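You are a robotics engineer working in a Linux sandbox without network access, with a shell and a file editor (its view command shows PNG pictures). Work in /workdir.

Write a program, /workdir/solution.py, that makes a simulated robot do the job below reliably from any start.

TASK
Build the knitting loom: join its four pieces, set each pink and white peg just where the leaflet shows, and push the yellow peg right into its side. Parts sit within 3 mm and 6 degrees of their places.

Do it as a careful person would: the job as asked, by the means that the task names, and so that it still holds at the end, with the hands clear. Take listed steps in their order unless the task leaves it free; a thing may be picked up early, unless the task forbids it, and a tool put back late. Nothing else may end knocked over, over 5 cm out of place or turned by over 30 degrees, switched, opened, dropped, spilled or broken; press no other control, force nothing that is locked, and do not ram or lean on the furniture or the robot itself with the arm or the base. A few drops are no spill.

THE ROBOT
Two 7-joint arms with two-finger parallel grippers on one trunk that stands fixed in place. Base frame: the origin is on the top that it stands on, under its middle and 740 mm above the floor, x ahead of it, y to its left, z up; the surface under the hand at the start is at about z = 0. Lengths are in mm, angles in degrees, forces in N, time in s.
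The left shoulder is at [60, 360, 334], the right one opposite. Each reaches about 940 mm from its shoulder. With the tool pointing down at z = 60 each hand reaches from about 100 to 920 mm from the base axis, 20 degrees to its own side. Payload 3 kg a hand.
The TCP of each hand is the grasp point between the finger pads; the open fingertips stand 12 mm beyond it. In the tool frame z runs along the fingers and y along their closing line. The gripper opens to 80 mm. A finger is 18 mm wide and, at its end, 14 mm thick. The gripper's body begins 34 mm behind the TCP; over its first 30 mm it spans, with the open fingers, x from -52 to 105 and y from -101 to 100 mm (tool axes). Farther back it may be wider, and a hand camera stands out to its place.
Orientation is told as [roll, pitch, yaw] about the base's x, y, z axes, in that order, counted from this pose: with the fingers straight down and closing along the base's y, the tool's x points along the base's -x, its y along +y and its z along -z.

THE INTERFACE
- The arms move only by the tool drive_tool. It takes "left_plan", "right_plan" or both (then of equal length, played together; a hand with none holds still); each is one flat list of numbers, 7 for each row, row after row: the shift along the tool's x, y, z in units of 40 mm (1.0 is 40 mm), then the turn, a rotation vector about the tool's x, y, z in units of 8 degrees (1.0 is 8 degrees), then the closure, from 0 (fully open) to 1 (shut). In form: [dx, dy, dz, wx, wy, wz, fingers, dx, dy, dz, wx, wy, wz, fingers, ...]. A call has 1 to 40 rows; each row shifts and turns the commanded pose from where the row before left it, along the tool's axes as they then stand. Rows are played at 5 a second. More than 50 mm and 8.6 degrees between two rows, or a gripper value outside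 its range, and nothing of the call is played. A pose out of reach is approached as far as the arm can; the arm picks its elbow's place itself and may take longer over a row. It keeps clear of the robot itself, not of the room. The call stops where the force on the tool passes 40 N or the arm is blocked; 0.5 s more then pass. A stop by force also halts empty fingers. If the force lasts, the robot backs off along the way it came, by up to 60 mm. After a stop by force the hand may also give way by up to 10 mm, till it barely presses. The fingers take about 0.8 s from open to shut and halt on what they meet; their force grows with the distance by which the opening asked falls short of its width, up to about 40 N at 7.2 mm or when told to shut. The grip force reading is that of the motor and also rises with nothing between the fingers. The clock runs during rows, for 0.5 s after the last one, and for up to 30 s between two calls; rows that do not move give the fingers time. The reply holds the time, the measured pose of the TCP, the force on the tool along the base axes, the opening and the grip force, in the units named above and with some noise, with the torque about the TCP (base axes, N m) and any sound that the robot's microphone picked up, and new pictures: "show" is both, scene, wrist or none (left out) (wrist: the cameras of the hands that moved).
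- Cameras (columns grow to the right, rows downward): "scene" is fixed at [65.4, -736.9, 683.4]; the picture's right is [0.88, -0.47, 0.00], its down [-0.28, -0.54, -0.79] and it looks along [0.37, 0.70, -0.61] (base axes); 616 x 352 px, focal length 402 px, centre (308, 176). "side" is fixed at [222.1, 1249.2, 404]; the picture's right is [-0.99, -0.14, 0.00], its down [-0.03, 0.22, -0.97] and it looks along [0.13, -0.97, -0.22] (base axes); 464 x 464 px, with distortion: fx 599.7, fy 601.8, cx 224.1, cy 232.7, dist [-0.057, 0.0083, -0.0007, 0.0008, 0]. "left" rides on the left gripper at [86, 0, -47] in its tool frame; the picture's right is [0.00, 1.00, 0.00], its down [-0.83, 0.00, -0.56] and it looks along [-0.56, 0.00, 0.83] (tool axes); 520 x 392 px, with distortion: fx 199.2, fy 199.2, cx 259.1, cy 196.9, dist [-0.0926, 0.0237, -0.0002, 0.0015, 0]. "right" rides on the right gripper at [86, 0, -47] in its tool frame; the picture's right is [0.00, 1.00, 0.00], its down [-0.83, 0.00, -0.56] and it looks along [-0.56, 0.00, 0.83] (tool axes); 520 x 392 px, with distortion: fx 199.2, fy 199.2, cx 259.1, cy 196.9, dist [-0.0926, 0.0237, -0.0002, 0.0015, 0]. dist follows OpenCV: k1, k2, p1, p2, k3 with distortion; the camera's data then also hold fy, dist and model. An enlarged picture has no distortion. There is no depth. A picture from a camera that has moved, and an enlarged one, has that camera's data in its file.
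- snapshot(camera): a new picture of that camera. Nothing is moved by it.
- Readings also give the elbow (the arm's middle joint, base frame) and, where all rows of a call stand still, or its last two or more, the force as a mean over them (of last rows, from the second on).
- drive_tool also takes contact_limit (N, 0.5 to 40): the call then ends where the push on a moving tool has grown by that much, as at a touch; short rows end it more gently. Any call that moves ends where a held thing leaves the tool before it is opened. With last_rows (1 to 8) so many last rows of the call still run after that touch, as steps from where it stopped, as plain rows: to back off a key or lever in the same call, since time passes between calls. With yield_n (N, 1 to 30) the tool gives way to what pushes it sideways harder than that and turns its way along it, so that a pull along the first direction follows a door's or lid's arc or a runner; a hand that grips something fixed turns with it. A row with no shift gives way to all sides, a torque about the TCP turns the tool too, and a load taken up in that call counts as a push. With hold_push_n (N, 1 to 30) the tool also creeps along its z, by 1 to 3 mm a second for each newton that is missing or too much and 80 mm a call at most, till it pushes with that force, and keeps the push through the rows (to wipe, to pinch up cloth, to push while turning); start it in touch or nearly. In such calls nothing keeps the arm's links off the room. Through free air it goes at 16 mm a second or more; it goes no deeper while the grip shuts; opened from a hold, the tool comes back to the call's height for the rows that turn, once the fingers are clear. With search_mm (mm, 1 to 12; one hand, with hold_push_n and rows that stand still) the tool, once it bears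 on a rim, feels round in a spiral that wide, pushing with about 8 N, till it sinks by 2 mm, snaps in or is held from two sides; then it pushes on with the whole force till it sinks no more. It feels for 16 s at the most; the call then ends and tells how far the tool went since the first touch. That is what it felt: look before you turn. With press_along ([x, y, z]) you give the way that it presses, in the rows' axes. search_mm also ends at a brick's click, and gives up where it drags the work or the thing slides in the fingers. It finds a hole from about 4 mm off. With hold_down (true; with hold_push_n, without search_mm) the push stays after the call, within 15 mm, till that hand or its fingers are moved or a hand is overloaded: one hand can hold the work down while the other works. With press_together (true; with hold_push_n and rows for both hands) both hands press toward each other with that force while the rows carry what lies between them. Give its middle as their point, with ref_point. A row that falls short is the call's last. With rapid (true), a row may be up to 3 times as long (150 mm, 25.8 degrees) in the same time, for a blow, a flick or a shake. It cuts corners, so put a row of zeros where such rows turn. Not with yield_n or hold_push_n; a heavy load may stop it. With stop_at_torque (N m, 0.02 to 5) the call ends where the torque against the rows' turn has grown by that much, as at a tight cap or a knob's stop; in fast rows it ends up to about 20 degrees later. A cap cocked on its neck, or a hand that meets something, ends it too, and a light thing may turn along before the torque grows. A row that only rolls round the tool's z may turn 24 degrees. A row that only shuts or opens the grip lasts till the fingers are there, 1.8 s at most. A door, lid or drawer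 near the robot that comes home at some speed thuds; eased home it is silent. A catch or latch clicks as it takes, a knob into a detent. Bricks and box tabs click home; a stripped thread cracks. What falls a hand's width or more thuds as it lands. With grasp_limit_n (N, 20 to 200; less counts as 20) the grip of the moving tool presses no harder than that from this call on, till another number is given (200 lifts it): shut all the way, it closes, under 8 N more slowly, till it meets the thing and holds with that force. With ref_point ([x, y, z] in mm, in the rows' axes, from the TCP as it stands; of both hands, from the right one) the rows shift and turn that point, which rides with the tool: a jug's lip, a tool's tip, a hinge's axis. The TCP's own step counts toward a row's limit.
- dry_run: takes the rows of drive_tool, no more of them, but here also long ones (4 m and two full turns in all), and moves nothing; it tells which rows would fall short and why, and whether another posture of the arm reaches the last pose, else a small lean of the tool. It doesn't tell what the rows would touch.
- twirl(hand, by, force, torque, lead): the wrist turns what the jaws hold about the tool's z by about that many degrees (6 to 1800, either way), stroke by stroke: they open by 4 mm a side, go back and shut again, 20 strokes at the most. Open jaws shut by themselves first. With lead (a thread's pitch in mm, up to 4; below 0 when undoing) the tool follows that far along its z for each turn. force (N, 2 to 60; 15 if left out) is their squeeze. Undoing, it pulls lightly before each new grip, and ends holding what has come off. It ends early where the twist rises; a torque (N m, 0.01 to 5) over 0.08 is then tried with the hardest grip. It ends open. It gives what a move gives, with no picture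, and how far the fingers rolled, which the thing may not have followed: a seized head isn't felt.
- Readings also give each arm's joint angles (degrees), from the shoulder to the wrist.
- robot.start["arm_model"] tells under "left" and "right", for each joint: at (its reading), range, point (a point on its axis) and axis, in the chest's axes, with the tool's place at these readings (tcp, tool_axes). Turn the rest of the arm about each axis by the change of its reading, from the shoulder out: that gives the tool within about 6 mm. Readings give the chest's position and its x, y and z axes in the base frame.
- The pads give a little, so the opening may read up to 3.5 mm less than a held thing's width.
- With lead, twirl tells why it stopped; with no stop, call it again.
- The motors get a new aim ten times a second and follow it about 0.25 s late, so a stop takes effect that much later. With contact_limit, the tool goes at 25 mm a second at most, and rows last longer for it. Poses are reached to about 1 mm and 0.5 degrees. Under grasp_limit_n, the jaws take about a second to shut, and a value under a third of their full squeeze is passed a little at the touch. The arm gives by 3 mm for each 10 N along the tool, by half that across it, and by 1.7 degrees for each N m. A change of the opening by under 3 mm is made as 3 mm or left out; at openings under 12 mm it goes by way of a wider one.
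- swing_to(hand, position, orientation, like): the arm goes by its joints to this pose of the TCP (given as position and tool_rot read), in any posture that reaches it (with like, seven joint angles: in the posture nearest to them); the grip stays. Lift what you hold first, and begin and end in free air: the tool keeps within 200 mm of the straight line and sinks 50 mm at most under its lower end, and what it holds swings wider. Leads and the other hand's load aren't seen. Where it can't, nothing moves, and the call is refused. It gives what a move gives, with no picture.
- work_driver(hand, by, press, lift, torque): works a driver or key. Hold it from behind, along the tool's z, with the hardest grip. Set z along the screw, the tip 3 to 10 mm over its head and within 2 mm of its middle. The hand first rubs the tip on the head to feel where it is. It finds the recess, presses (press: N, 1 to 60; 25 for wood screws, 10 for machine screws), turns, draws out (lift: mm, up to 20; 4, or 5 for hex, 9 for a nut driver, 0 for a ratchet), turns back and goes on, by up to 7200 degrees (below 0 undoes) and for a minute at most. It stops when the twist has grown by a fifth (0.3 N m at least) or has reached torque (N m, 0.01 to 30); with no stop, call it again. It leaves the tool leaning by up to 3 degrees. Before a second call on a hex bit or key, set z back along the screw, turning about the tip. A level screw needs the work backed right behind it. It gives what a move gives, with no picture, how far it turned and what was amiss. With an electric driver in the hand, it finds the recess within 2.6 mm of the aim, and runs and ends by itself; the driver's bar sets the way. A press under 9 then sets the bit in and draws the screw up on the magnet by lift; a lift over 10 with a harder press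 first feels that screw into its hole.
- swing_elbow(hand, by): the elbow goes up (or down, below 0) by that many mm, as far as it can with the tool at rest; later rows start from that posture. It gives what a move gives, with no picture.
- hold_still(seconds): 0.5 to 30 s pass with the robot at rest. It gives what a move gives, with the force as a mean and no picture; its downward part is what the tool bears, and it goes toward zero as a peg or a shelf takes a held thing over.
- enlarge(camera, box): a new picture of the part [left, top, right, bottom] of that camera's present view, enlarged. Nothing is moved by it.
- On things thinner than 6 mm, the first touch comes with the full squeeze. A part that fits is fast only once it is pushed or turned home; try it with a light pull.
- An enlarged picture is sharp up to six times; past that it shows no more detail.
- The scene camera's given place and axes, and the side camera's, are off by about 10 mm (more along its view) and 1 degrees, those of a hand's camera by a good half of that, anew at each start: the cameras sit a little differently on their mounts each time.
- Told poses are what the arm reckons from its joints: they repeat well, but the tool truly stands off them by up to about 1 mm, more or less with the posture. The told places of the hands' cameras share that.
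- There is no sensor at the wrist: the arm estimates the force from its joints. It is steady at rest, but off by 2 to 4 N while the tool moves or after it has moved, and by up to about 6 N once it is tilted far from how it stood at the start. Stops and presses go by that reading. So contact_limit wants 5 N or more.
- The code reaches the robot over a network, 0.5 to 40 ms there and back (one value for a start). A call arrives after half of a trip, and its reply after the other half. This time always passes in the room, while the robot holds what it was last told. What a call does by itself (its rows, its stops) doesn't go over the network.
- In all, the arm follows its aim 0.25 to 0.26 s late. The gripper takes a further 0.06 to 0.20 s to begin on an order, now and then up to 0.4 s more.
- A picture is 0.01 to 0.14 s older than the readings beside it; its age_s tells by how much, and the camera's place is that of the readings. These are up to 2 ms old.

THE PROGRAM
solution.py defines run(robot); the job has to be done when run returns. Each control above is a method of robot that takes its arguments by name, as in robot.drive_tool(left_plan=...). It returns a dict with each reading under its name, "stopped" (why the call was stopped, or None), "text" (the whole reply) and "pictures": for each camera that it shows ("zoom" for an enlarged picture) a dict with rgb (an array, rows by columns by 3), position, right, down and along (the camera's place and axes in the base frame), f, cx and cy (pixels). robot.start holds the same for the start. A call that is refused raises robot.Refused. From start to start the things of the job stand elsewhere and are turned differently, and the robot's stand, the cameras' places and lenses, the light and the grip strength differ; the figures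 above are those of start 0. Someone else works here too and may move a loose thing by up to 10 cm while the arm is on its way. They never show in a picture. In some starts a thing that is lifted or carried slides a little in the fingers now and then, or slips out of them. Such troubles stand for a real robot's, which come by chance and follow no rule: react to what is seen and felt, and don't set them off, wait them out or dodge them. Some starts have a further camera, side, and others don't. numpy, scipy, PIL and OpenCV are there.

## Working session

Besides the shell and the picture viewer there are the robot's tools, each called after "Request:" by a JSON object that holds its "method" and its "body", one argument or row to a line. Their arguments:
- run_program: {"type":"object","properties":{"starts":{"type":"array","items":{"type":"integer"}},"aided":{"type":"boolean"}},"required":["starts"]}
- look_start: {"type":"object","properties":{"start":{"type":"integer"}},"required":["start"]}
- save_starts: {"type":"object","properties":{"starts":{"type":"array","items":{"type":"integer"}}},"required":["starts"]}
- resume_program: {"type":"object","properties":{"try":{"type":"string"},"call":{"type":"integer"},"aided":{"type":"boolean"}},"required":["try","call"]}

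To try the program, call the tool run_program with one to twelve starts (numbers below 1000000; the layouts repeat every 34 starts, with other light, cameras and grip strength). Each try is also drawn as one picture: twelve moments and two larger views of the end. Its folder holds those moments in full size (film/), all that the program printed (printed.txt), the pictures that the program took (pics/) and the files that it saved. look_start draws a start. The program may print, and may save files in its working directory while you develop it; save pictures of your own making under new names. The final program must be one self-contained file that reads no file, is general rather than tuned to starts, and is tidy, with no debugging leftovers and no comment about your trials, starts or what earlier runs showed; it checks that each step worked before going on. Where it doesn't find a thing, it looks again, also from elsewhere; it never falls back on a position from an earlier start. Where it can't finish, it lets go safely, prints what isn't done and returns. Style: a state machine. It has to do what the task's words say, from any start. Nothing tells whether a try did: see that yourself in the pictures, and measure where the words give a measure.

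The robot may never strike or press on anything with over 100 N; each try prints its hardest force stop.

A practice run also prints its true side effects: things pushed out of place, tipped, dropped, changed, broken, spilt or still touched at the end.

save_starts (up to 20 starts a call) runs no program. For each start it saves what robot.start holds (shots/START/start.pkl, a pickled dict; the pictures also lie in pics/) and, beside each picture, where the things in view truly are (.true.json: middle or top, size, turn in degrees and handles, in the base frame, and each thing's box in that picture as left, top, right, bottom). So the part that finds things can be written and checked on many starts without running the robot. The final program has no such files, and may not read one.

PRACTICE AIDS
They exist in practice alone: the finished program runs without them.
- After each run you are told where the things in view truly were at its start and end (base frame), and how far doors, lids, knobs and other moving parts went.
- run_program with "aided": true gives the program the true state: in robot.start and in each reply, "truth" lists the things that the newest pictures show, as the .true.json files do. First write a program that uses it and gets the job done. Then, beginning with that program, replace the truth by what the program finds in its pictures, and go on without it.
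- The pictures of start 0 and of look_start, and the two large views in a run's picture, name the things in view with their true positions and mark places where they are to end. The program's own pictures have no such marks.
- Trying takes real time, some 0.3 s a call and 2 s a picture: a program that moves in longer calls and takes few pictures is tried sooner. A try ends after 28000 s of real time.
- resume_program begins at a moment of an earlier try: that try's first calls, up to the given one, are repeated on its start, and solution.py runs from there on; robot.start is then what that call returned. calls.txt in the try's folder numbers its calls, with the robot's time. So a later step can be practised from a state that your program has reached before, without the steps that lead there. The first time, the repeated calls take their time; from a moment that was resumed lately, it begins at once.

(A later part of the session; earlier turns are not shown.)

```bash
cd /workdir && cat src/00_head.py src/50_world.py src/55_loom.py
```

```text
"""Builds the knitting loom with two arms.  Lengths are in mm, angles in degrees, forces in N.

The hand cameras map the table and are calibrated on the fingers and the pieces.  A state machine then
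lays the purple bar on a free spot, lowers the two bends and the teal bar onto their dovetails, sets the
pink and the white pegs and pushes the yellow peg in.  Every step is aimed and checked by camera.
"""
import itertools
import math
from collections import Counter
from dataclasses import dataclass, replace
from enum import Enum, auto
from functools import cached_property

import cv2
import numpy as np
from numpy.linalg import inv
from scipy.optimize import least_squares
from scipy.spatial import cKDTree
from scipy.spatial.transform import Rotation


# ---------------------------------------------------------------- poses (4 x 4 matrices)

def frame(x=0.0, y=0.0, z=0.0, yaw=0.0, pitch=0.0, roll=0.0):
    cy, sy, cp, sp, cr, sr = (f(math.radians(a)) for a in (yaw, pitch, roll) for f in (math.cos, math.sin))
    return np.array([[cy * cp, cy * sp * sr - sy * cr, cy * sp * cr + sy * sr, x],
                     [sy * cp, sy * sp * sr + cy * cr, sy * sp * cr - cy * sr, y],
                     [-sp, cp * sr, cp * cr, z],
                     [0.0, 0.0, 0.0, 1.0]])


FINGERS_DOWN = frame(pitch=180)


def tool_frame(x, y, z, yaw, lean=0.0):
    """A tool pose; a positive lean about the closing line raises the camera's side."""
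    return frame(x, y, z, yaw, lean) @ FINGERS_DOWN


def twist(six):
    """The pose made of a shift and a rotation vector."""
    pose = np.eye(4)
    pose[:3, :3] = cv2.Rodrigues(np.radians(np.asarray(six[3:], float)))[0]
    pose[:3, 3] = six[:3]
    return pose


def untwist(pose):
    return np.r_[pose[:3, 3], Rotation.from_matrix(pose[:3, :3]).as_rotvec(degrees=True)]


def carry(pose, points):
    return np.asarray(points, float) @ pose[:3, :3].T + pose[:3, 3]


def shifted(pose, by):
    moved = pose.copy()
    moved[:3, 3] += by
    return moved


def raised(pose, by):
    return shifted(pose, (0, 0, by))


def heading(vector):
    return math.degrees(math.atan2(vector[1], vector[0]))


def yaw_of(pose):
    return heading(pose[:2, 0])


def wrap(angle):
    return (angle + 180) % 360 - 180


def norm(vector):
    return float(np.linalg.norm(vector))


def angle_between(a, b):
    return math.degrees(math.atan2(norm(np.cross(a, b)), np.dot(a, b)))


def apart(a, b):
    """The horizontal distance between two poses."""
    return norm(a[:2, 3] - b[:2, 3])


def levelled(pose, z=0.0):
    return frame(pose[0, 3], pose[1, 3], z, yaw_of(pose))


def cube(middle, half):
    return box_corners([(-half, half)] * 3) + middle


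def box_corners(box):
    return np.array(list(itertools.product(*box)), float)


def box_distance(points, boxes):
    """Signed distances (points by boxes) to boxes given as ((x0, x1), (y0, y1), (z0, z1))."""
    boxes = np.asarray(boxes, float)
    beyond = np.abs(points[:, None] - boxes.mean(2)) - (boxes[:, :, 1] - boxes[:, :, 0]) / 2
    return np.sqrt((np.maximum(beyond, 0) ** 2).sum(2)) + np.minimum(beyond.max(2), 0)


def ramp(value, zero, one):
    return np.clip((value - zero) / (one - zero), 0, 1)
# ---------------------------------------------------------------- keeping clear

WRIST_BOX = ((-55, 55), (-55, 55), (-300, -150))
TRUNK_BALLS = np.array([[0, 0, z, 52] for z in (0, 25, 50)] + [[45, y, 95, 30] for y in (-12, 12)]
                       + [[30 - z / 5, 0, z, 45] for z in range(100, 701, 30)], float)
COLUMN_BALLS = np.array([[-85, 0, 0, 108], [60, 0, 334, 98]] + [[0, 0, z, 98] for z in range(0, 361, 30)], float)
FLOOR = np.mgrid[60:640:15, -930:660:15].reshape(2, -1).T.astype(float)


def lowest_points(pose, boxes):
    boxes = np.asarray(boxes, float)
    return carry(pose, boxes.mean(2))[:, 2] - np.ptp(boxes, axis=2) @ np.abs(pose[2, :3]) / 2


class Room:
    """The obstacles at one moment, and the questions that a plan asks about them."""
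    CELL = 4.0
    CORNER = np.array([-200.0, -1200.0])

    def __init__(self, clutter, things, arms):
        self.wall, self.table = clutter.wall, clutter.outline
        self.large = np.vstack([TRUNK_BALLS] + [COLUMN_BALLS + [*arm.base, 0] for arm in arms])
        self.small = np.vstack([clutter.balls] + [thing.balls() for thing in things])
        self.tree = cKDTree(self.small[:, :3])
        self.spaces = {}

    def gap(self, pose, boxes, limit):
        """The least distance, up to the limit, from boxes at this pose to an obstacle."""
        boxes = np.asarray(boxes, float)
        middles, sizes = carry(pose, boxes.mean(2)), np.ptp(boxes, axis=2)
        spans = np.linalg.norm(sizes, axis=1) / 2 + limit + 8
        near = set().union(*self.tree.query_ball_point(middles, spans, return_sorted=False))
        balls = np.vstack([self.large, self.small[list(near)]])
        to_balls = box_distance(carry(inv(pose), balls[:, :3]), boxes) - balls[:, 3:]
        to_wall = self.wall[2] - middles[:, :2] @ self.wall[:2] - sizes @ np.abs(self.wall[:2] @ pose[:2, :3]) / 2
        return min(limit, to_balls.min(), to_wall.min() - 10)

    def hand_gap(self, pose, width, limit):
        boxes = hand_boxes(width) + [WRIST_BOX]
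        lowest = lowest_points(pose, boxes)
        return -1.0 if lowest[:6].min() < 0.5 or lowest[6:].min() < 6 else self.gap(pose, boxes, limit)

    def sight_gap(self, point, eye):
        """How closely the line of sight to a point passes an obstacle."""
        line = point + np.outer(np.arange(20, 90, 6), (eye - point) / norm(eye - point))
        distances, nearest = self.tree.query(line)
        return (distances - self.small[nearest, 3]).min()

    def free_space(self, places, above=-1.0):
        """For places on the table, the distance to its edge or to an obstacle that rises above a height."""
        if above not in self.spaces:
            self.spaces[above] = self._map_space(above)
        space = self.spaces[above]
        cells = np.clip(np.int32(np.round((places - self.CORNER) / self.CELL)), 0, np.array(space.shape[::-1]) - 1)
        return space[cells[..., 1], cells[..., 0]]

    def _map_space(self, above):
        free = np.zeros((550, 275), np.uint8)
        cv2.fillPoly(free, [np.int32((self.table - self.CORNER) / self.CELL)], 1)
        if above > 0:
            free[:, :int((self.wall[2] - self.CORNER[0]) / self.CELL)] = 1
        balls = np.vstack([self.large, self.small])
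        balls = balls[balls[:, 2] + balls[:, 3] > above]
        for column, row, radius in np.unique(np.int32(np.round(np.c_[balls[:, :2] - self.CORNER, balls[:, 3]]
                                                               / self.CELL)), axis=0).tolist():
            cv2.circle(free, (column, row), radius, 0, -1)
        return cv2.distanceTransform(free, cv2.DIST_L2, 5) * self.CELL

    def route(self, arm, start, goal, width, load=None):
        """Poses that lead up, round the arm's base and down to the goal; None if there is no clear way.

        A load is a shape and its pose in the hand.  Everything passes above the height of a peg.
        """
        def hang(pose):
            lowest = lowest_points(pose, hand_boxes(width)).min()
            return pose[2, 3] - (min(lowest, carry(pose @ load[1], load[0].bounds)[:, 2].min()) if load else lowest)

        def clear(pose):
            return (self.hand_gap(pose, width, 16) >= 16
                    and (load is None or self.gap(pose @ load[1], [load[0].box], 12) >= 12))

        first, last = arm.stance(start), arm.stance(goal)
        least = max(hang(start), hang(goal))
        for height, radius in itertools.product((least + 85, least + 160, 300), (None, 420, 340)):
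            high = [np.r_[stance[:2], max(stance[2], height), stance[3:]] for stance in (first, last)]
            corners = high if radius is None else [high[0], *(np.r_[s[0], radius, s[2:]] for s in high), high[1]]
            way = [arm.pose_at(corners[0])]
            for a, b in zip(corners, corners[1:]):
                span = np.abs(b - a) * [math.radians(max(a[1], b[1])) / 110, 1 / 110, 1 / 110, 1 / 24, 1 / 24, 1 / 24]
                count = math.ceil(max(span.max(), abs(b[0] - a[0] + b[3] - a[3]) / 24, 1e-3))
                way += [arm.pose_at(stance) for stance in np.linspace(a, b, count + 1)[1:]]
            if all(arm.spare_reach(pose) > -3 for pose in way[1:]) and all(clear(pose) for pose in way[1:-1]):
                return [way[0], None, *way[1:], None, goal]
        return None
# ---------------------------------------------------------------- the loom

# The loom's frame is in its middle, on the table, with the purple bar at -y and its side hole facing -y.
# As on the leaflet, the pegs alternate all the way round, with a white one in the middle of the purple bar.
PIECES = {"purple bar": frame(y=-50), "right bend": frame(57.5), "left bend": frame(-57.5, yaw=180),
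          "teal bar": frame(y=50)}
BENDS = {"right bend": -1, "left bend": 1}
HOLES = ([("purple bar", k) for k in range(3)] + [("right bend", k) for k in range(4)]
         + [("teal bar", k) for k in (2, 1, 0)] + [("left bend", k) for k in range(4)])
PEG_SEATS = {f"{('pink', 'white')[number % 2]} peg {number // 2 + 1}": hole for number, hole in enumerate(HOLES)}
YELLOW = "yellow peg"
KINDS = {"purple bar": (BAR, "purple"), "right bend": (BEND, "teal"), "left bend": (BEND, "teal"),
         "teal bar": (BAR, "teal"), **{seat: (PEG, seat.split()[0]) for seat in [*PEG_SEATS, YELLOW]}}
STEPS = [["purple bar"], list(BENDS), ["teal bar"], *([seat for seat in PEG_SEATS if seat.startswith(colour)]
                                                      for colour in ("pink", "white")), [YELLOW]]
SEATED = 2.5
NEARLY_SEATED = 9.0


def open_socket(bend, seat):
    """The middle of the socket of a seated bend that takes the teal bar."""
    return carry(bend.pose, [5, -50 * BENDS[seat], 0])


@dataclass
class Berth:
    """A place for a thing.  The thing goes in along its own -z, by `depth`, at the mouths given in its frame."""
    seat: str
    hosts: list
    offset: np.ndarray
    depth: float = 0.0
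    mouths: tuple = ((0, 0, 0),)

    @property
    def pose(self):
        if len(self.hosts) == 2:
            right, left = map(open_socket, self.hosts, BENDS)
            span = right - left
            slope = math.degrees(math.asin(span[2] / norm(span)))
            return frame(*(right + left) / 2, heading(span), -slope) @ self.offset
        return self.hosts[0].pose @ self.offset if self.hosts else self.offset

    def turned(self, turn):
        return replace(self, offset=self.offset @ turn)


class Loom:
    """The site and the things that sit in their seats so far."""

    def __init__(self, site=None):
        self.site = site
        self.parts = {}

    @property
    def pieces(self):
        return [self.parts[seat] for seat in PIECES if seat in self.parts]

    def berth(self, seat):
        """The berth of a seat, or None while the pieces that form it are missing."""
        if seat == "purple bar":
            return Berth(seat, [], self.site @ PIECES[seat])
        needs = list(BENDS) if seat == "teal bar" else [PEG_SEATS[seat][0] if seat in PEG_SEATS else "purple bar"]
        if any(piece not in self.parts for piece in needs):
            return None
        hosts = [self.parts[piece] for piece in needs]
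        if seat == "teal bar":
            return Berth(seat, hosts, np.eye(4), HEIGHT, ((62, 0, 0), (-62, 0, 0)))
        if seat in BENDS:
            return Berth(seat, hosts, inv(PIECES["purple bar"]) @ PIECES[seat], HEIGHT, ((5, 50 * BENDS[seat], 0),))
        if seat == YELLOW:
            return Berth(seat, hosts, SIDE_HOLE @ frame(z=-PEG_TIP), PEG_TIP)
        return Berth(seat, hosts, hosts[0].shape.peg_seats[PEG_SEATS[seat][1]], PEG_TIP)

    def misfit(self, seat, thing):
        """How far, in mm, a thing is from its seat."""
        berth = self.berth(seat)
        if thing.shape is PEG:
            axis = np.outer([PEG_TIP, 35], [0, 0, 1])
            misses = carry(inv(berth.pose) @ thing.pose, axis) - axis
            return max(misses[:, 2].max(), np.linalg.norm(misses, axis=1).max() / 1.5)
        return min(np.linalg.norm(thing.bounds - carry(berth.pose @ turn, thing.shape.bounds), axis=1).max()
                   for turn in symmetries(thing))

    def engaged(self, berth, thing):
        """Whether a thing has entered a berth, however far."""
        return bool(berth.hosts) and self.misfit(berth.seat, thing) < NEARLY_SEATED

    def open_seats(self, thing):
        return [seat for seat, kind in KINDS.items() if kind == (thing.shape, thing.colour) and seat not in self.parts]

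    def take(self, seat, thing):
        """Records a thing as seated; the teal bar's frame is turned to agree with the loom's."""
        if seat == "teal bar" and thing.pose[:3, 0] @ self.berth(seat).pose[:3, 0] < 0:
            thing.pose = thing.pose @ frame(yaw=180)
        self.parts[seat] = thing

    def settle(self):
        """Lets the site and the seated pegs follow the pieces."""
        if self.parts:
            self.site = levelled(self.parts["purple bar"].pose) @ inv(PIECES["purple bar"])
        for seat in set(self.parts) - set(PIECES):
            self.parts[seat].pose = self.berth(seat).pose

    def square_up(self):
        """Once the ring is closed its pieces can only lie as drawn: puts them so, about their common middle."""
        if len(self.pieces) == len(PIECES):
            places = np.array([piece.pose[:3, 3] for piece in self.pieces])
            drawn = np.array([offset[:3, 3] for offset in PIECES.values()])
            yaw = heading([(drawn * places).sum(), np.cross(drawn, places)[:, 2].sum()])
            for seat, offset in PIECES.items():
                self.parts[seat].pose = frame(*places.mean(0)[:2], 0, yaw) @ offset
            self.settle()

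    @classmethod
    def recognised(cls, things, purple):
        """The loom formed by a purple bar and whatever else sits at or near its seat."""
        loom = cls()
        loom.parts["purple bar"] = purple
        for seat in list(KINDS)[1:]:
            for thing in of_kind(things, *KINDS[seat]) if loom.berth(seat) else []:
                if seat not in loom.parts and loom.misfit(seat, thing) < NEARLY_SEATED:
                    loom.take(seat, thing)
        loom.settle()
        return loom

    @classmethod
    def finished(cls, site):
        """How the loom would stand at a site."""
        loom = cls(site)
        for seat, kind in KINDS.items():
            loom.parts[seat] = Thing(*kind, loom.berth(seat).pose)
        return loom


def symmetries(thing):
    """The turns that leave a thing looking the same."""
    if thing.shape is PEG and thing.upright:
        return [frame(yaw=yaw) for yaw in range(0, 360, 15)]
    return [frame(), frame(yaw=180)] if (thing.shape, thing.colour) == (BAR, "teal") else [frame()]
```

```bash
cd /workdir && cat src/40_arms.py src/10_shapes.py
```

```text
# ---------------------------------------------------------------- moving the arms

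class Trouble(Exception):
    """A step did not go as it should."""


class Rig:
    """The robot's controls, its latest readings and its two arms."""

    def __init__(self, robot):
        self.robot = robot
        self.readings = dict(robot.start)
        self.arms = [Arm(self, "right", -1), Arm(self, "left", 1)]

    def call(self, control, **arguments):
        try:
            reply = getattr(self.robot, control)(**arguments)
        except self.robot.Refused as refusal:
            raise Trouble(f"{control} was refused: {refusal}") from None
        if control != "dry_run":
            self.readings.update(reply)
        return reply


class Arm:
    """One arm with its hand and camera.

    A stance is a tool pose told from the arm's base: bearing, radius, height, yaw from the bearing, pitch, roll.
    The drift takes a pose as the latest picture has it to the same pose as the arm's readings have it.
    """
    SHOULDER_HEIGHT = 334.0
    PARKING, FAR_PARKING = -45, -100
    TILES = ([30, 0, 270, 181], [250, 0, 490, 181], [30, 160, 270, 341], [250, 160, 490, 341])

    def __init__(self, rig, name, side):
        self.rig = rig
        self.name = name
        self.side = side
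        self.base = np.add(rig.readings["arm_model"][name]["point"][0], rig.readings["chest position"]) * [1, 1, 0]
        self.lens = {key: rig.readings["pictures"][name].get(key) for key in ("f", "cx", "cy", "dist")}
        self.camera = Camera()
        self.closure = 0.0
        self.drift = np.eye(4)
        self.parked = None

    def reading(self, name):
        return np.array(self.rig.readings[f"{self.name}_{name}"], float)

    @property
    def pose(self):
        roll, pitch, yaw = self.reading("tool_rot")
        return frame(*self.reading("position"), yaw, pitch, roll) @ FINGERS_DOWN

    @property
    def width(self):
        return float(self.reading("gripper_width"))

    @property
    def force(self):
        return self.reading("wrist_force")

    @property
    def other(self):
        return next(arm for arm in self.rig.arms if arm is not self)

    def stance(self, pose):
        offset = pose[:3, 3] - self.base
        turn = (pose @ FINGERS_DOWN)[:3, :3]
        yaw = wrap(yaw_of(turn) - heading(offset) + 45 * self.side) - 45 * self.side
        return np.array([heading(offset), norm(offset[:2]), offset[2], yaw,
                         -math.degrees(math.asin(turn[2, 0])), heading(turn[2, :0:-1])])

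    def pose_at(self, stance):
        bearing, radius, z, yaw, pitch, roll = stance
        place = carry(frame(*self.base, bearing), [radius, 0, z])
        return frame(*place, bearing + yaw, pitch, roll) @ FINGERS_DOWN

    def spare_reach(self, pose):
        """How far the pose is from the limits of the elbow, in mm, and of the wrist's roll, in degrees."""
        bearing, _, _, yaw, _, _ = self.stance(pose)
        seen = frame(yaw=-bearing) @ shifted(pose, -self.base - [0, 0, self.SHOULDER_HEIGHT])
        outward = np.array([-seen[2, 2], 0, seen[0, 2]])
        span = norm(seen[:3, 3] - 207 * seen[:3, 2] - 88 * outward / norm(outward))
        return min(span - 216, 700 - span, 105 - self.side * yaw, 195 + self.side * yaw)

    def balls(self, with_hand):
        """Balls that cover the base and the upper arm, and perhaps the rest of the arm."""
        joints = [self.base, self.base + [0, 0, self.SHOULDER_HEIGHT], self.reading("elbow")]
        if with_hand:
            joints += list(carry(self.pose, [[0, 0, -260], [0, 0, -60]]))
        return np.array([[*(self.base - [85, 0, 0]), 108]]
                        + [[*point, 85] for a, b in zip(joints, joints[1:]) for point in np.linspace(a, b, 7)])

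    def rows(self, poses, step=40.0, turn=8.0):
        """Rows along straight lines from the present pose through the poses; None stands for a row of rest."""
        here, rows = self.pose, []
        for pose in poses:
            six = np.zeros(6) if pose is None else untwist(inv(here) @ pose)
            count = max(1, math.ceil(norm(six[:3]) / step), math.ceil(norm(six[3:]) / turn))
            shift, spin = six[:3] / count, six[3:] / count
            for _ in range(count):
                rows.append([*(shift / 40), *(spin / 8), self.closure])
                shift = shift @ twist([0, 0, 0, *spin])[:3, :3]
            here = here if pose is None else pose
        return rows

    def play(self, rows, **options):
        """Plays rows; tells why they were stopped, or None."""
        self.parked = None
        for first in range(0, len(rows), 40):
            plan = {f"{self.name}_plan": [float(value) for row in rows[first:first + 40] for value in row]}
            stopped = self.rig.call("drive_tool", **plan, **options)["stopped"]
            if stopped:
                return stopped
        return None

    def try_move(self, *poses, step=40.0, turn=8.0, **options):
        return self.play(self.rows(poses, step, turn), **options)

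    def move(self, *poses, **options):
        """Moves through the poses and makes sure that the hand arrives."""
        stopped = self.try_move(*poses, **options)
        miss = untwist(inv(self.pose) @ next(pose for pose in poses[::-1] if pose is not None))
        if stopped or norm(miss[:3]) > 8 or norm(miss[3:]) > 4:
            raise Trouble(f"the {self.name} hand did not arrive: {stopped or 'out of reach'}")

    def can_follow(self, poses):
        """Whether the robot says that the hand can go through these poses from where it is."""
        poses = [pose for pose in poses if pose is not None]
        rows = self.rows([poses[k] for k in np.unique(np.linspace(0, len(poses) - 1, 40).round().astype(int))],
                         math.inf, math.inf)
        if np.linalg.norm(np.array(rows)[:, 3:6], axis=1).sum() * 8 > 715:
            return False
        reply = self.rig.call("dry_run", **{f"{self.name}_plan": [float(value) for row in rows for value in row]})
        return not any("fall short" in key for key in reply)

    def grip(self, width):
        """Sends the fingers to an opening; a jolt halts them, and they are then sent on."""
        self.closure = 1 - width / OPEN
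        if self.try_move(None):
            self.try_move(None)

    def feel_round(self, direction):
        """Presses in a direction and feels round in a small spiral until the held thing sinks in."""
        self.try_move(None, hold_push_n=9, search_mm=3, press_along=(direction @ self.pose[:3, :3]).tolist())

    def perch(self, bearing):
        """Swings the camera high over the table, into a relaxed posture; the bearing counts toward the middle."""
        yaw = -self.side * bearing
        tool = self.pose_at([yaw, 320, 470, 0, 25, 0]) @ frame(*-MOUNT[:3, 3])
        stopped = self.rig.call("swing_to", hand=self.name, position=tool[:3, 3].tolist(), orientation=[0, 25, yaw],
                                like=[bearing, 0, 0, 110, 0, 100, 0])["stopped"]
        if stopped:
            raise Trouble(f"the {self.name} arm was stopped: {stopped}")
        self.parked = bearing if bearing in (self.PARKING, self.FAR_PARKING) else None

    def picture(self, box):
        reply = self.rig.call("enlarge", camera=self.name, box=[float(edge) for edge in box])
        view = View(reply["pictures"]["zoom"], self.camera, self.pose, self.width,
                    np.vstack([self.balls(False), self.other.balls(True)]))
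        self.drift = self.pose @ inv(view.tool)
        return view

    def tiles(self):
        return [self.picture(box) for box in self.TILES]

    def look(self, points):
        """An enlarged picture that shows these points as far as the camera does."""
        seen = carry(inv(self.pose @ self.camera.mount @ self.camera.error), points)
        rays = np.clip(seen[:, :2] / np.maximum(seen[:, 2:], 10), -1.5, 1.5)
        squares = (rays ** 2).sum(1, keepdims=True)
        k1, k2 = (0, 0) if self.lens["dist"] is None else self.lens["dist"][:2]
        pixels = [self.lens["cx"], self.lens["cy"]] + self.lens["f"] * rays * (1 + k1 * squares + k2 * squares ** 2)
        size = np.array([520.0, 392.0])
        low, high = np.clip(pixels.min(0) - 6, 0, size), np.clip(pixels.max(0) + 6, 0, size)
        half = size / 2 * np.clip(((high - low) / size).max(), 1 / 6, 0.95)
        middle = np.clip((low + high) / 2, half, size - half)
        return self.picture(np.r_[middle - half, middle + half])
# ---------------------------------------------------------------- the parts

HEIGHT = 22.0
BEVEL = 0.6
PEG_LENGTH = 52.5
PEG_TIP = 14.0


@dataclass
class Contour:
    """Points on the edges that a camera sees, in the shape's own frame."""
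    points: np.ndarray
    tangents: np.ndarray
    outward: np.ndarray
    kinds: np.ndarray

    SKYLINE, CREASE, HOLE = range(3)

    def select(self, keep):
        return Contour(self.points[keep], self.tangents[keep], self.outward[keep], self.kinds[keep])


class Prism:
    """A flat part: an anticlockwise outline drawn up from z = 0, with chamfered holes."""
    CELL = 0.25
    REACH = 91

    def __init__(self, outline, holes=(), height=HEIGHT, all_drilled=True):
        self.outline = np.array(outline, float)
        self.holes = np.array(holes if all_drilled else (), float).reshape(-1, 2)
        self.peg_seats = [frame(x, y, height - PEG_TIP) for x, y in holes]
        self.height = height
        self.box = (*zip(self.outline.min(0), self.outline.max(0)), (0, height))
        self.middle = np.mean(self.box, 1)
        self.bounds = np.vstack([np.c_[self.outline, np.full(len(self.outline), z)] for z in (0, height)])
        self.rim, self.along = self._walk_round()
        self.mask = np.zeros((int(2 * self.REACH / self.CELL),) * 2, np.uint8)
        cv2.fillPoly(self.mask, [np.int32(np.round((self.outline + self.REACH) / self.CELL))], 1)
        self.mask = cv2.erode(self.mask, np.ones((3, 3)))
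        grid = np.mgrid[-self.REACH:self.REACH:7, -self.REACH:self.REACH:7].reshape(2, -1).T
        self.face = grid[self.covers(grid)].astype(float)
        plan = np.vstack([self.face, self.rim[::2]])
        self.balls = np.vstack([np.c_[plan, np.full(len(plan), height), np.zeros(len(plan))],
                                np.c_[self.rim[::2], np.tile([height / 2, 0], (len(self.rim[::2]), 1))]])

    def _walk_round(self):
        points, tangents = [], []
        for a, b in zip(self.outline, np.roll(self.outline, -1, 0)):
            length = norm(b - a)
            steps = [length / 2] if length < 4 else np.linspace(1.2, length - 1.2, round(length / 2.2))
            points += [a + (b - a) * s / length for s in steps]
            tangents += [(b - a) / length] * len(steps)
        return np.array(points), np.array(tangents)

    def covers(self, points):
        cells = np.clip(np.round((points[..., :2] + self.REACH) / self.CELL).astype(int), 0, len(self.mask) - 1)
        return self.mask[cells[..., 1], cells[..., 0]] > 0

    def hides(self, points, eye):
        """Which points lie behind this part as seen from the eye."""
        sight = eye - points
        to_top = np.clip((self.height - points[:, 2:]) / np.maximum(sight[:, 2:], 1e-6), 0, 1)
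        share = to_top * [0.03, 0.08, 0.16, 0.3, 0.45, 0.6, 0.8, 1]
        crossings = points[:, None] + share[..., None] * sight[:, None]
        return (self.covers(crossings) & (share > 0.004)).any(1)

    def contour(self, eye):
        count = len(self.rim)
        tangents = np.c_[self.along, np.zeros(count)]
        outward = np.cross(tangents, [0, 0, 1])
        top, foot = (np.c_[self.rim, np.full(count, z)] for z in (self.height, BEVEL))
        facing = ((eye - top) * outward).sum(1) / np.linalg.norm(eye - top, axis=1)
        wall = facing > 0.06
        top[wall, 2] -= BEVEL / 3
        sharp = wall | (facing < 0.005)
        seen = wall & ~self.hides(foot, eye)
        points = [top[sharp], foot[seen]]
        directions = [tangents[sharp], tangents[seen]]
        kinds = [np.where(wall[sharp], Contour.CREASE, Contour.SKYLINE), np.full(seen.sum(), Contour.SKYLINE)]
        for hole in self.holes:
            bore = bore_contour(np.r_[hole, self.height], eye)
            points.append(bore.points)
            directions.append(bore.tangents)
            kinds.append(bore.kinds)
        directions = np.vstack(directions)
        return Contour(np.vstack(points), directions, np.cross(directions, [0, 0, 1]), np.concatenate(kinds))


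def bore_contour(mouth, eye, count=20):
    """The lower edge of the chamfer of an upright hole, as far as the rim leaves it in sight."""
    turn = np.arange(count) * 2 * np.pi / count
    radial = np.c_[np.cos(turn), np.sin(turn), np.zeros(count)]
    points = mouth + 4.1 * radial - [0, 0, 1]
    sight = eye - points
    seen = (sight * radial).sum(1) < 1.05 * sight[:, 2]
    return Contour(points, np.cross(radial, [0, 0, 1]), -radial, np.full(count, Contour.HOLE)).select(seen)


class Turned:
    """A round part along z, tip at the origin, made of convex sections given as (z, radius) lists."""

    def __init__(self, sections):
        turn = np.arange(48) * 2 * np.pi / 48
        self.sections = [np.vstack([np.c_[r * np.cos(turn), r * np.sin(turn), np.full(48, z)] for z, r in section])
                         for section in sections]
        self.profile = np.array([ring for section in sections for ring in section], float)
        widest, length = self.profile[:, 1].max(), self.profile[:, 0].max()
        self.box = ((-widest, widest), (-widest, widest), (0, length))
        self.middle = np.mean(self.box, 1)
        self.bounds = np.vstack(self.sections)[::4]
        self.balls = np.array([[0, 0, z, r] for z, r in
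                               [(4, 4.5), (9, 4.5), (16, 6.3), (23, 6.3), (30, 6.3), (37, 6.3), (length - 6.5, 7.8)]])

    def radius(self, z):
        return np.interp(z, self.profile[:, 0] + np.arange(len(self.profile)) * 1e-6, self.profile[:, 1], 0, 0)

    def hides(self, points, eye):
        sight = eye - points
        share = np.clip(-(points[:, :2] * sight[:, :2]).sum(1) / ((sight[:, :2] ** 2).sum(1) + 1e-9), 0, 1)
        length = np.linalg.norm(sight, axis=1, keepdims=True)
        near = points[:, None] + (share[:, None] + np.linspace(-12, 12, 9) / length)[..., None] * sight[:, None]
        radius = self.radius(near[..., 2])
        return ((radius > 0) & (np.hypot(near[..., 0], near[..., 1]) < radius + 0.6)).any(1) & (share > 0)

    def contour(self, eye):
        ahead = (self.middle - eye) / norm(self.middle - eye)
        across = np.cross(ahead, [0.01, 0.007, 1])
        across /= norm(across)
        axes = np.c_[across, np.cross(ahead, across)]

        def flatten(points):
            return np.float32(1000 * ((points - eye) @ axes) / ((points - eye) @ ahead)[:, None])

        hulls = [section[cv2.convexHull(flatten(section), returnPoints=False)[:, 0]] for section in self.sections]
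        outlines = [flatten(hull) for hull in hulls]
        points, tangents, outward = [], [], []
        for index, hull in enumerate(hulls):
            loop = np.vstack([hull, hull[:1]])
            run = np.r_[0, np.cumsum(np.linalg.norm(np.diff(loop, axis=0) @ axes, axis=1))]
            marks = np.arange(0.3, run[-1], 0.8)
            here = np.column_stack([np.interp(marks, run, loop[:, k]) for k in range(3)])
            along = np.diff(loop, axis=0)[np.searchsorted(run, marks, side="right") - 1]
            along /= np.linalg.norm(along, axis=1, keepdims=True)
            out = np.cross(along, ahead)
            out *= np.sign((out * (here - hull.mean(0))).sum(1))[:, None]
            free = np.all([outside(flatten(here), other) > 2 for k, other in enumerate(outlines) if k != index], axis=0)
            points.append(here[free])
            tangents.append(along[free])
            outward.append(out[free])
        points = np.vstack(points)
        return Contour(points, np.vstack(tangents), np.vstack(outward), np.full(len(points), Contour.SKYLINE))


def outside(points, hull):
    """How far points lie outside a convex polygon that runs anticlockwise."""
    normals = (np.roll(hull, -1, 0) - hull)[:, ::-1] * [1, -1]
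    normals = normals / (np.linalg.norm(normals, axis=1, keepdims=True) + 1e-9)
    return (points @ normals.T - (hull * normals).sum(1)).max(1)


def arc(radius, first, last, count, x=0.0):
    return [(x + radius * math.cos(a), radius * math.sin(a)) for a in np.radians(np.linspace(first, last, count))]


def bar_outline():
    end = [(56.9, -15), (56.9, -4.95), (66.9, -7.9), (66.9, 7.9), (56.9, 4.95), (56.9, 15)]
    return end + [(-x, -y) for x, y in end]


def bend_outline():
    def socket(y):
        return [(0.2, y + 5.35), (10.3, y + 8.4), (10.3, y - 8.4), (0.2, y - 5.35)]
    return arc(64.9, -89.82, 89.82, 61) + socket(50) + arc(35.1, 89.67, -89.67, 37) + socket(-50)


def rectangle(length, width):
    return [(length / 2, -width / 2), (length / 2, width / 2), (-length / 2, width / 2), (-length / 2, -width / 2)]


BAR = Prism(bar_outline(), [(-38, 0), (0, 0), (38, 0)])
BEND = Prism(bend_outline(), arc(50, -67.5, 67.5, 4))
RACK = Prism(rectangle(169.6, 79.5), list(itertools.product((-66, -22, 22, 66), (-22, 22))), 24.0, all_drilled=False)
CRADLE = Prism(rectangle(46, 46), height=16.0)
PEG = Turned([[(0, 3.1), (0.9, 4), (PEG_TIP, 4)],
              [(PEG_TIP, 6), (44, 6)],
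              [(44, 6), (47, 7.3), (50, 6.9), (PEG_LENGTH, 3.9)]])
SIDE_HOLE = frame(19, -15, 11, yaw=-90, pitch=90)


@dataclass(eq=False)
class Thing:
    shape: object
    colour: str
    pose: np.ndarray

    @property
    def place(self):
        return carry(self.pose, self.shape.middle)

    @property
    def bounds(self):
        return carry(self.pose, self.shape.bounds)

    @property
    def upright(self):
        return self.pose[2, 2] > 0.9

    @property
    def name(self):
        return f"{self.colour} {'peg' if self.shape is PEG else 'bend' if self.shape is BEND else 'bar'}"

    def balls(self):
        """Balls (x, y, z, radius) that stand for the thing in checks for clearance."""
        return np.c_[carry(self.pose, self.shape.balls[:, :3]), self.shape.balls[:, 3]]


def hidden(points, eye, things):
    """Which points lie behind one of the things."""
    behind = np.zeros(len(points), bool)
    for thing in things:
        back = inv(thing.pose)
        behind[~behind] = thing.shape.hides(carry(back, points[~behind]), carry(back, eye))
    return behind


class Group:
    """Things taken as one rigid shape, whose frame is the base's."""

    def __init__(self, things):
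        self.things = things
        self.balls = np.vstack([thing.balls() for thing in things])
        self.middle = self.balls[:, :3].mean(0)

    def contour(self, eye):
        parts = []
        for thing in self.things:
            own = thing.shape.contour(carry(inv(thing.pose), eye))
            others = [other for other in self.things if other is not thing]
            own = own.select(~hidden(carry(thing.pose, own.points), eye, others))
            turn = thing.pose[:3, :3].T
            parts.append((carry(thing.pose, own.points), own.tangents @ turn, own.outward @ turn, own.kinds))
        return Contour(*map(np.concatenate, zip(*parts)))
```

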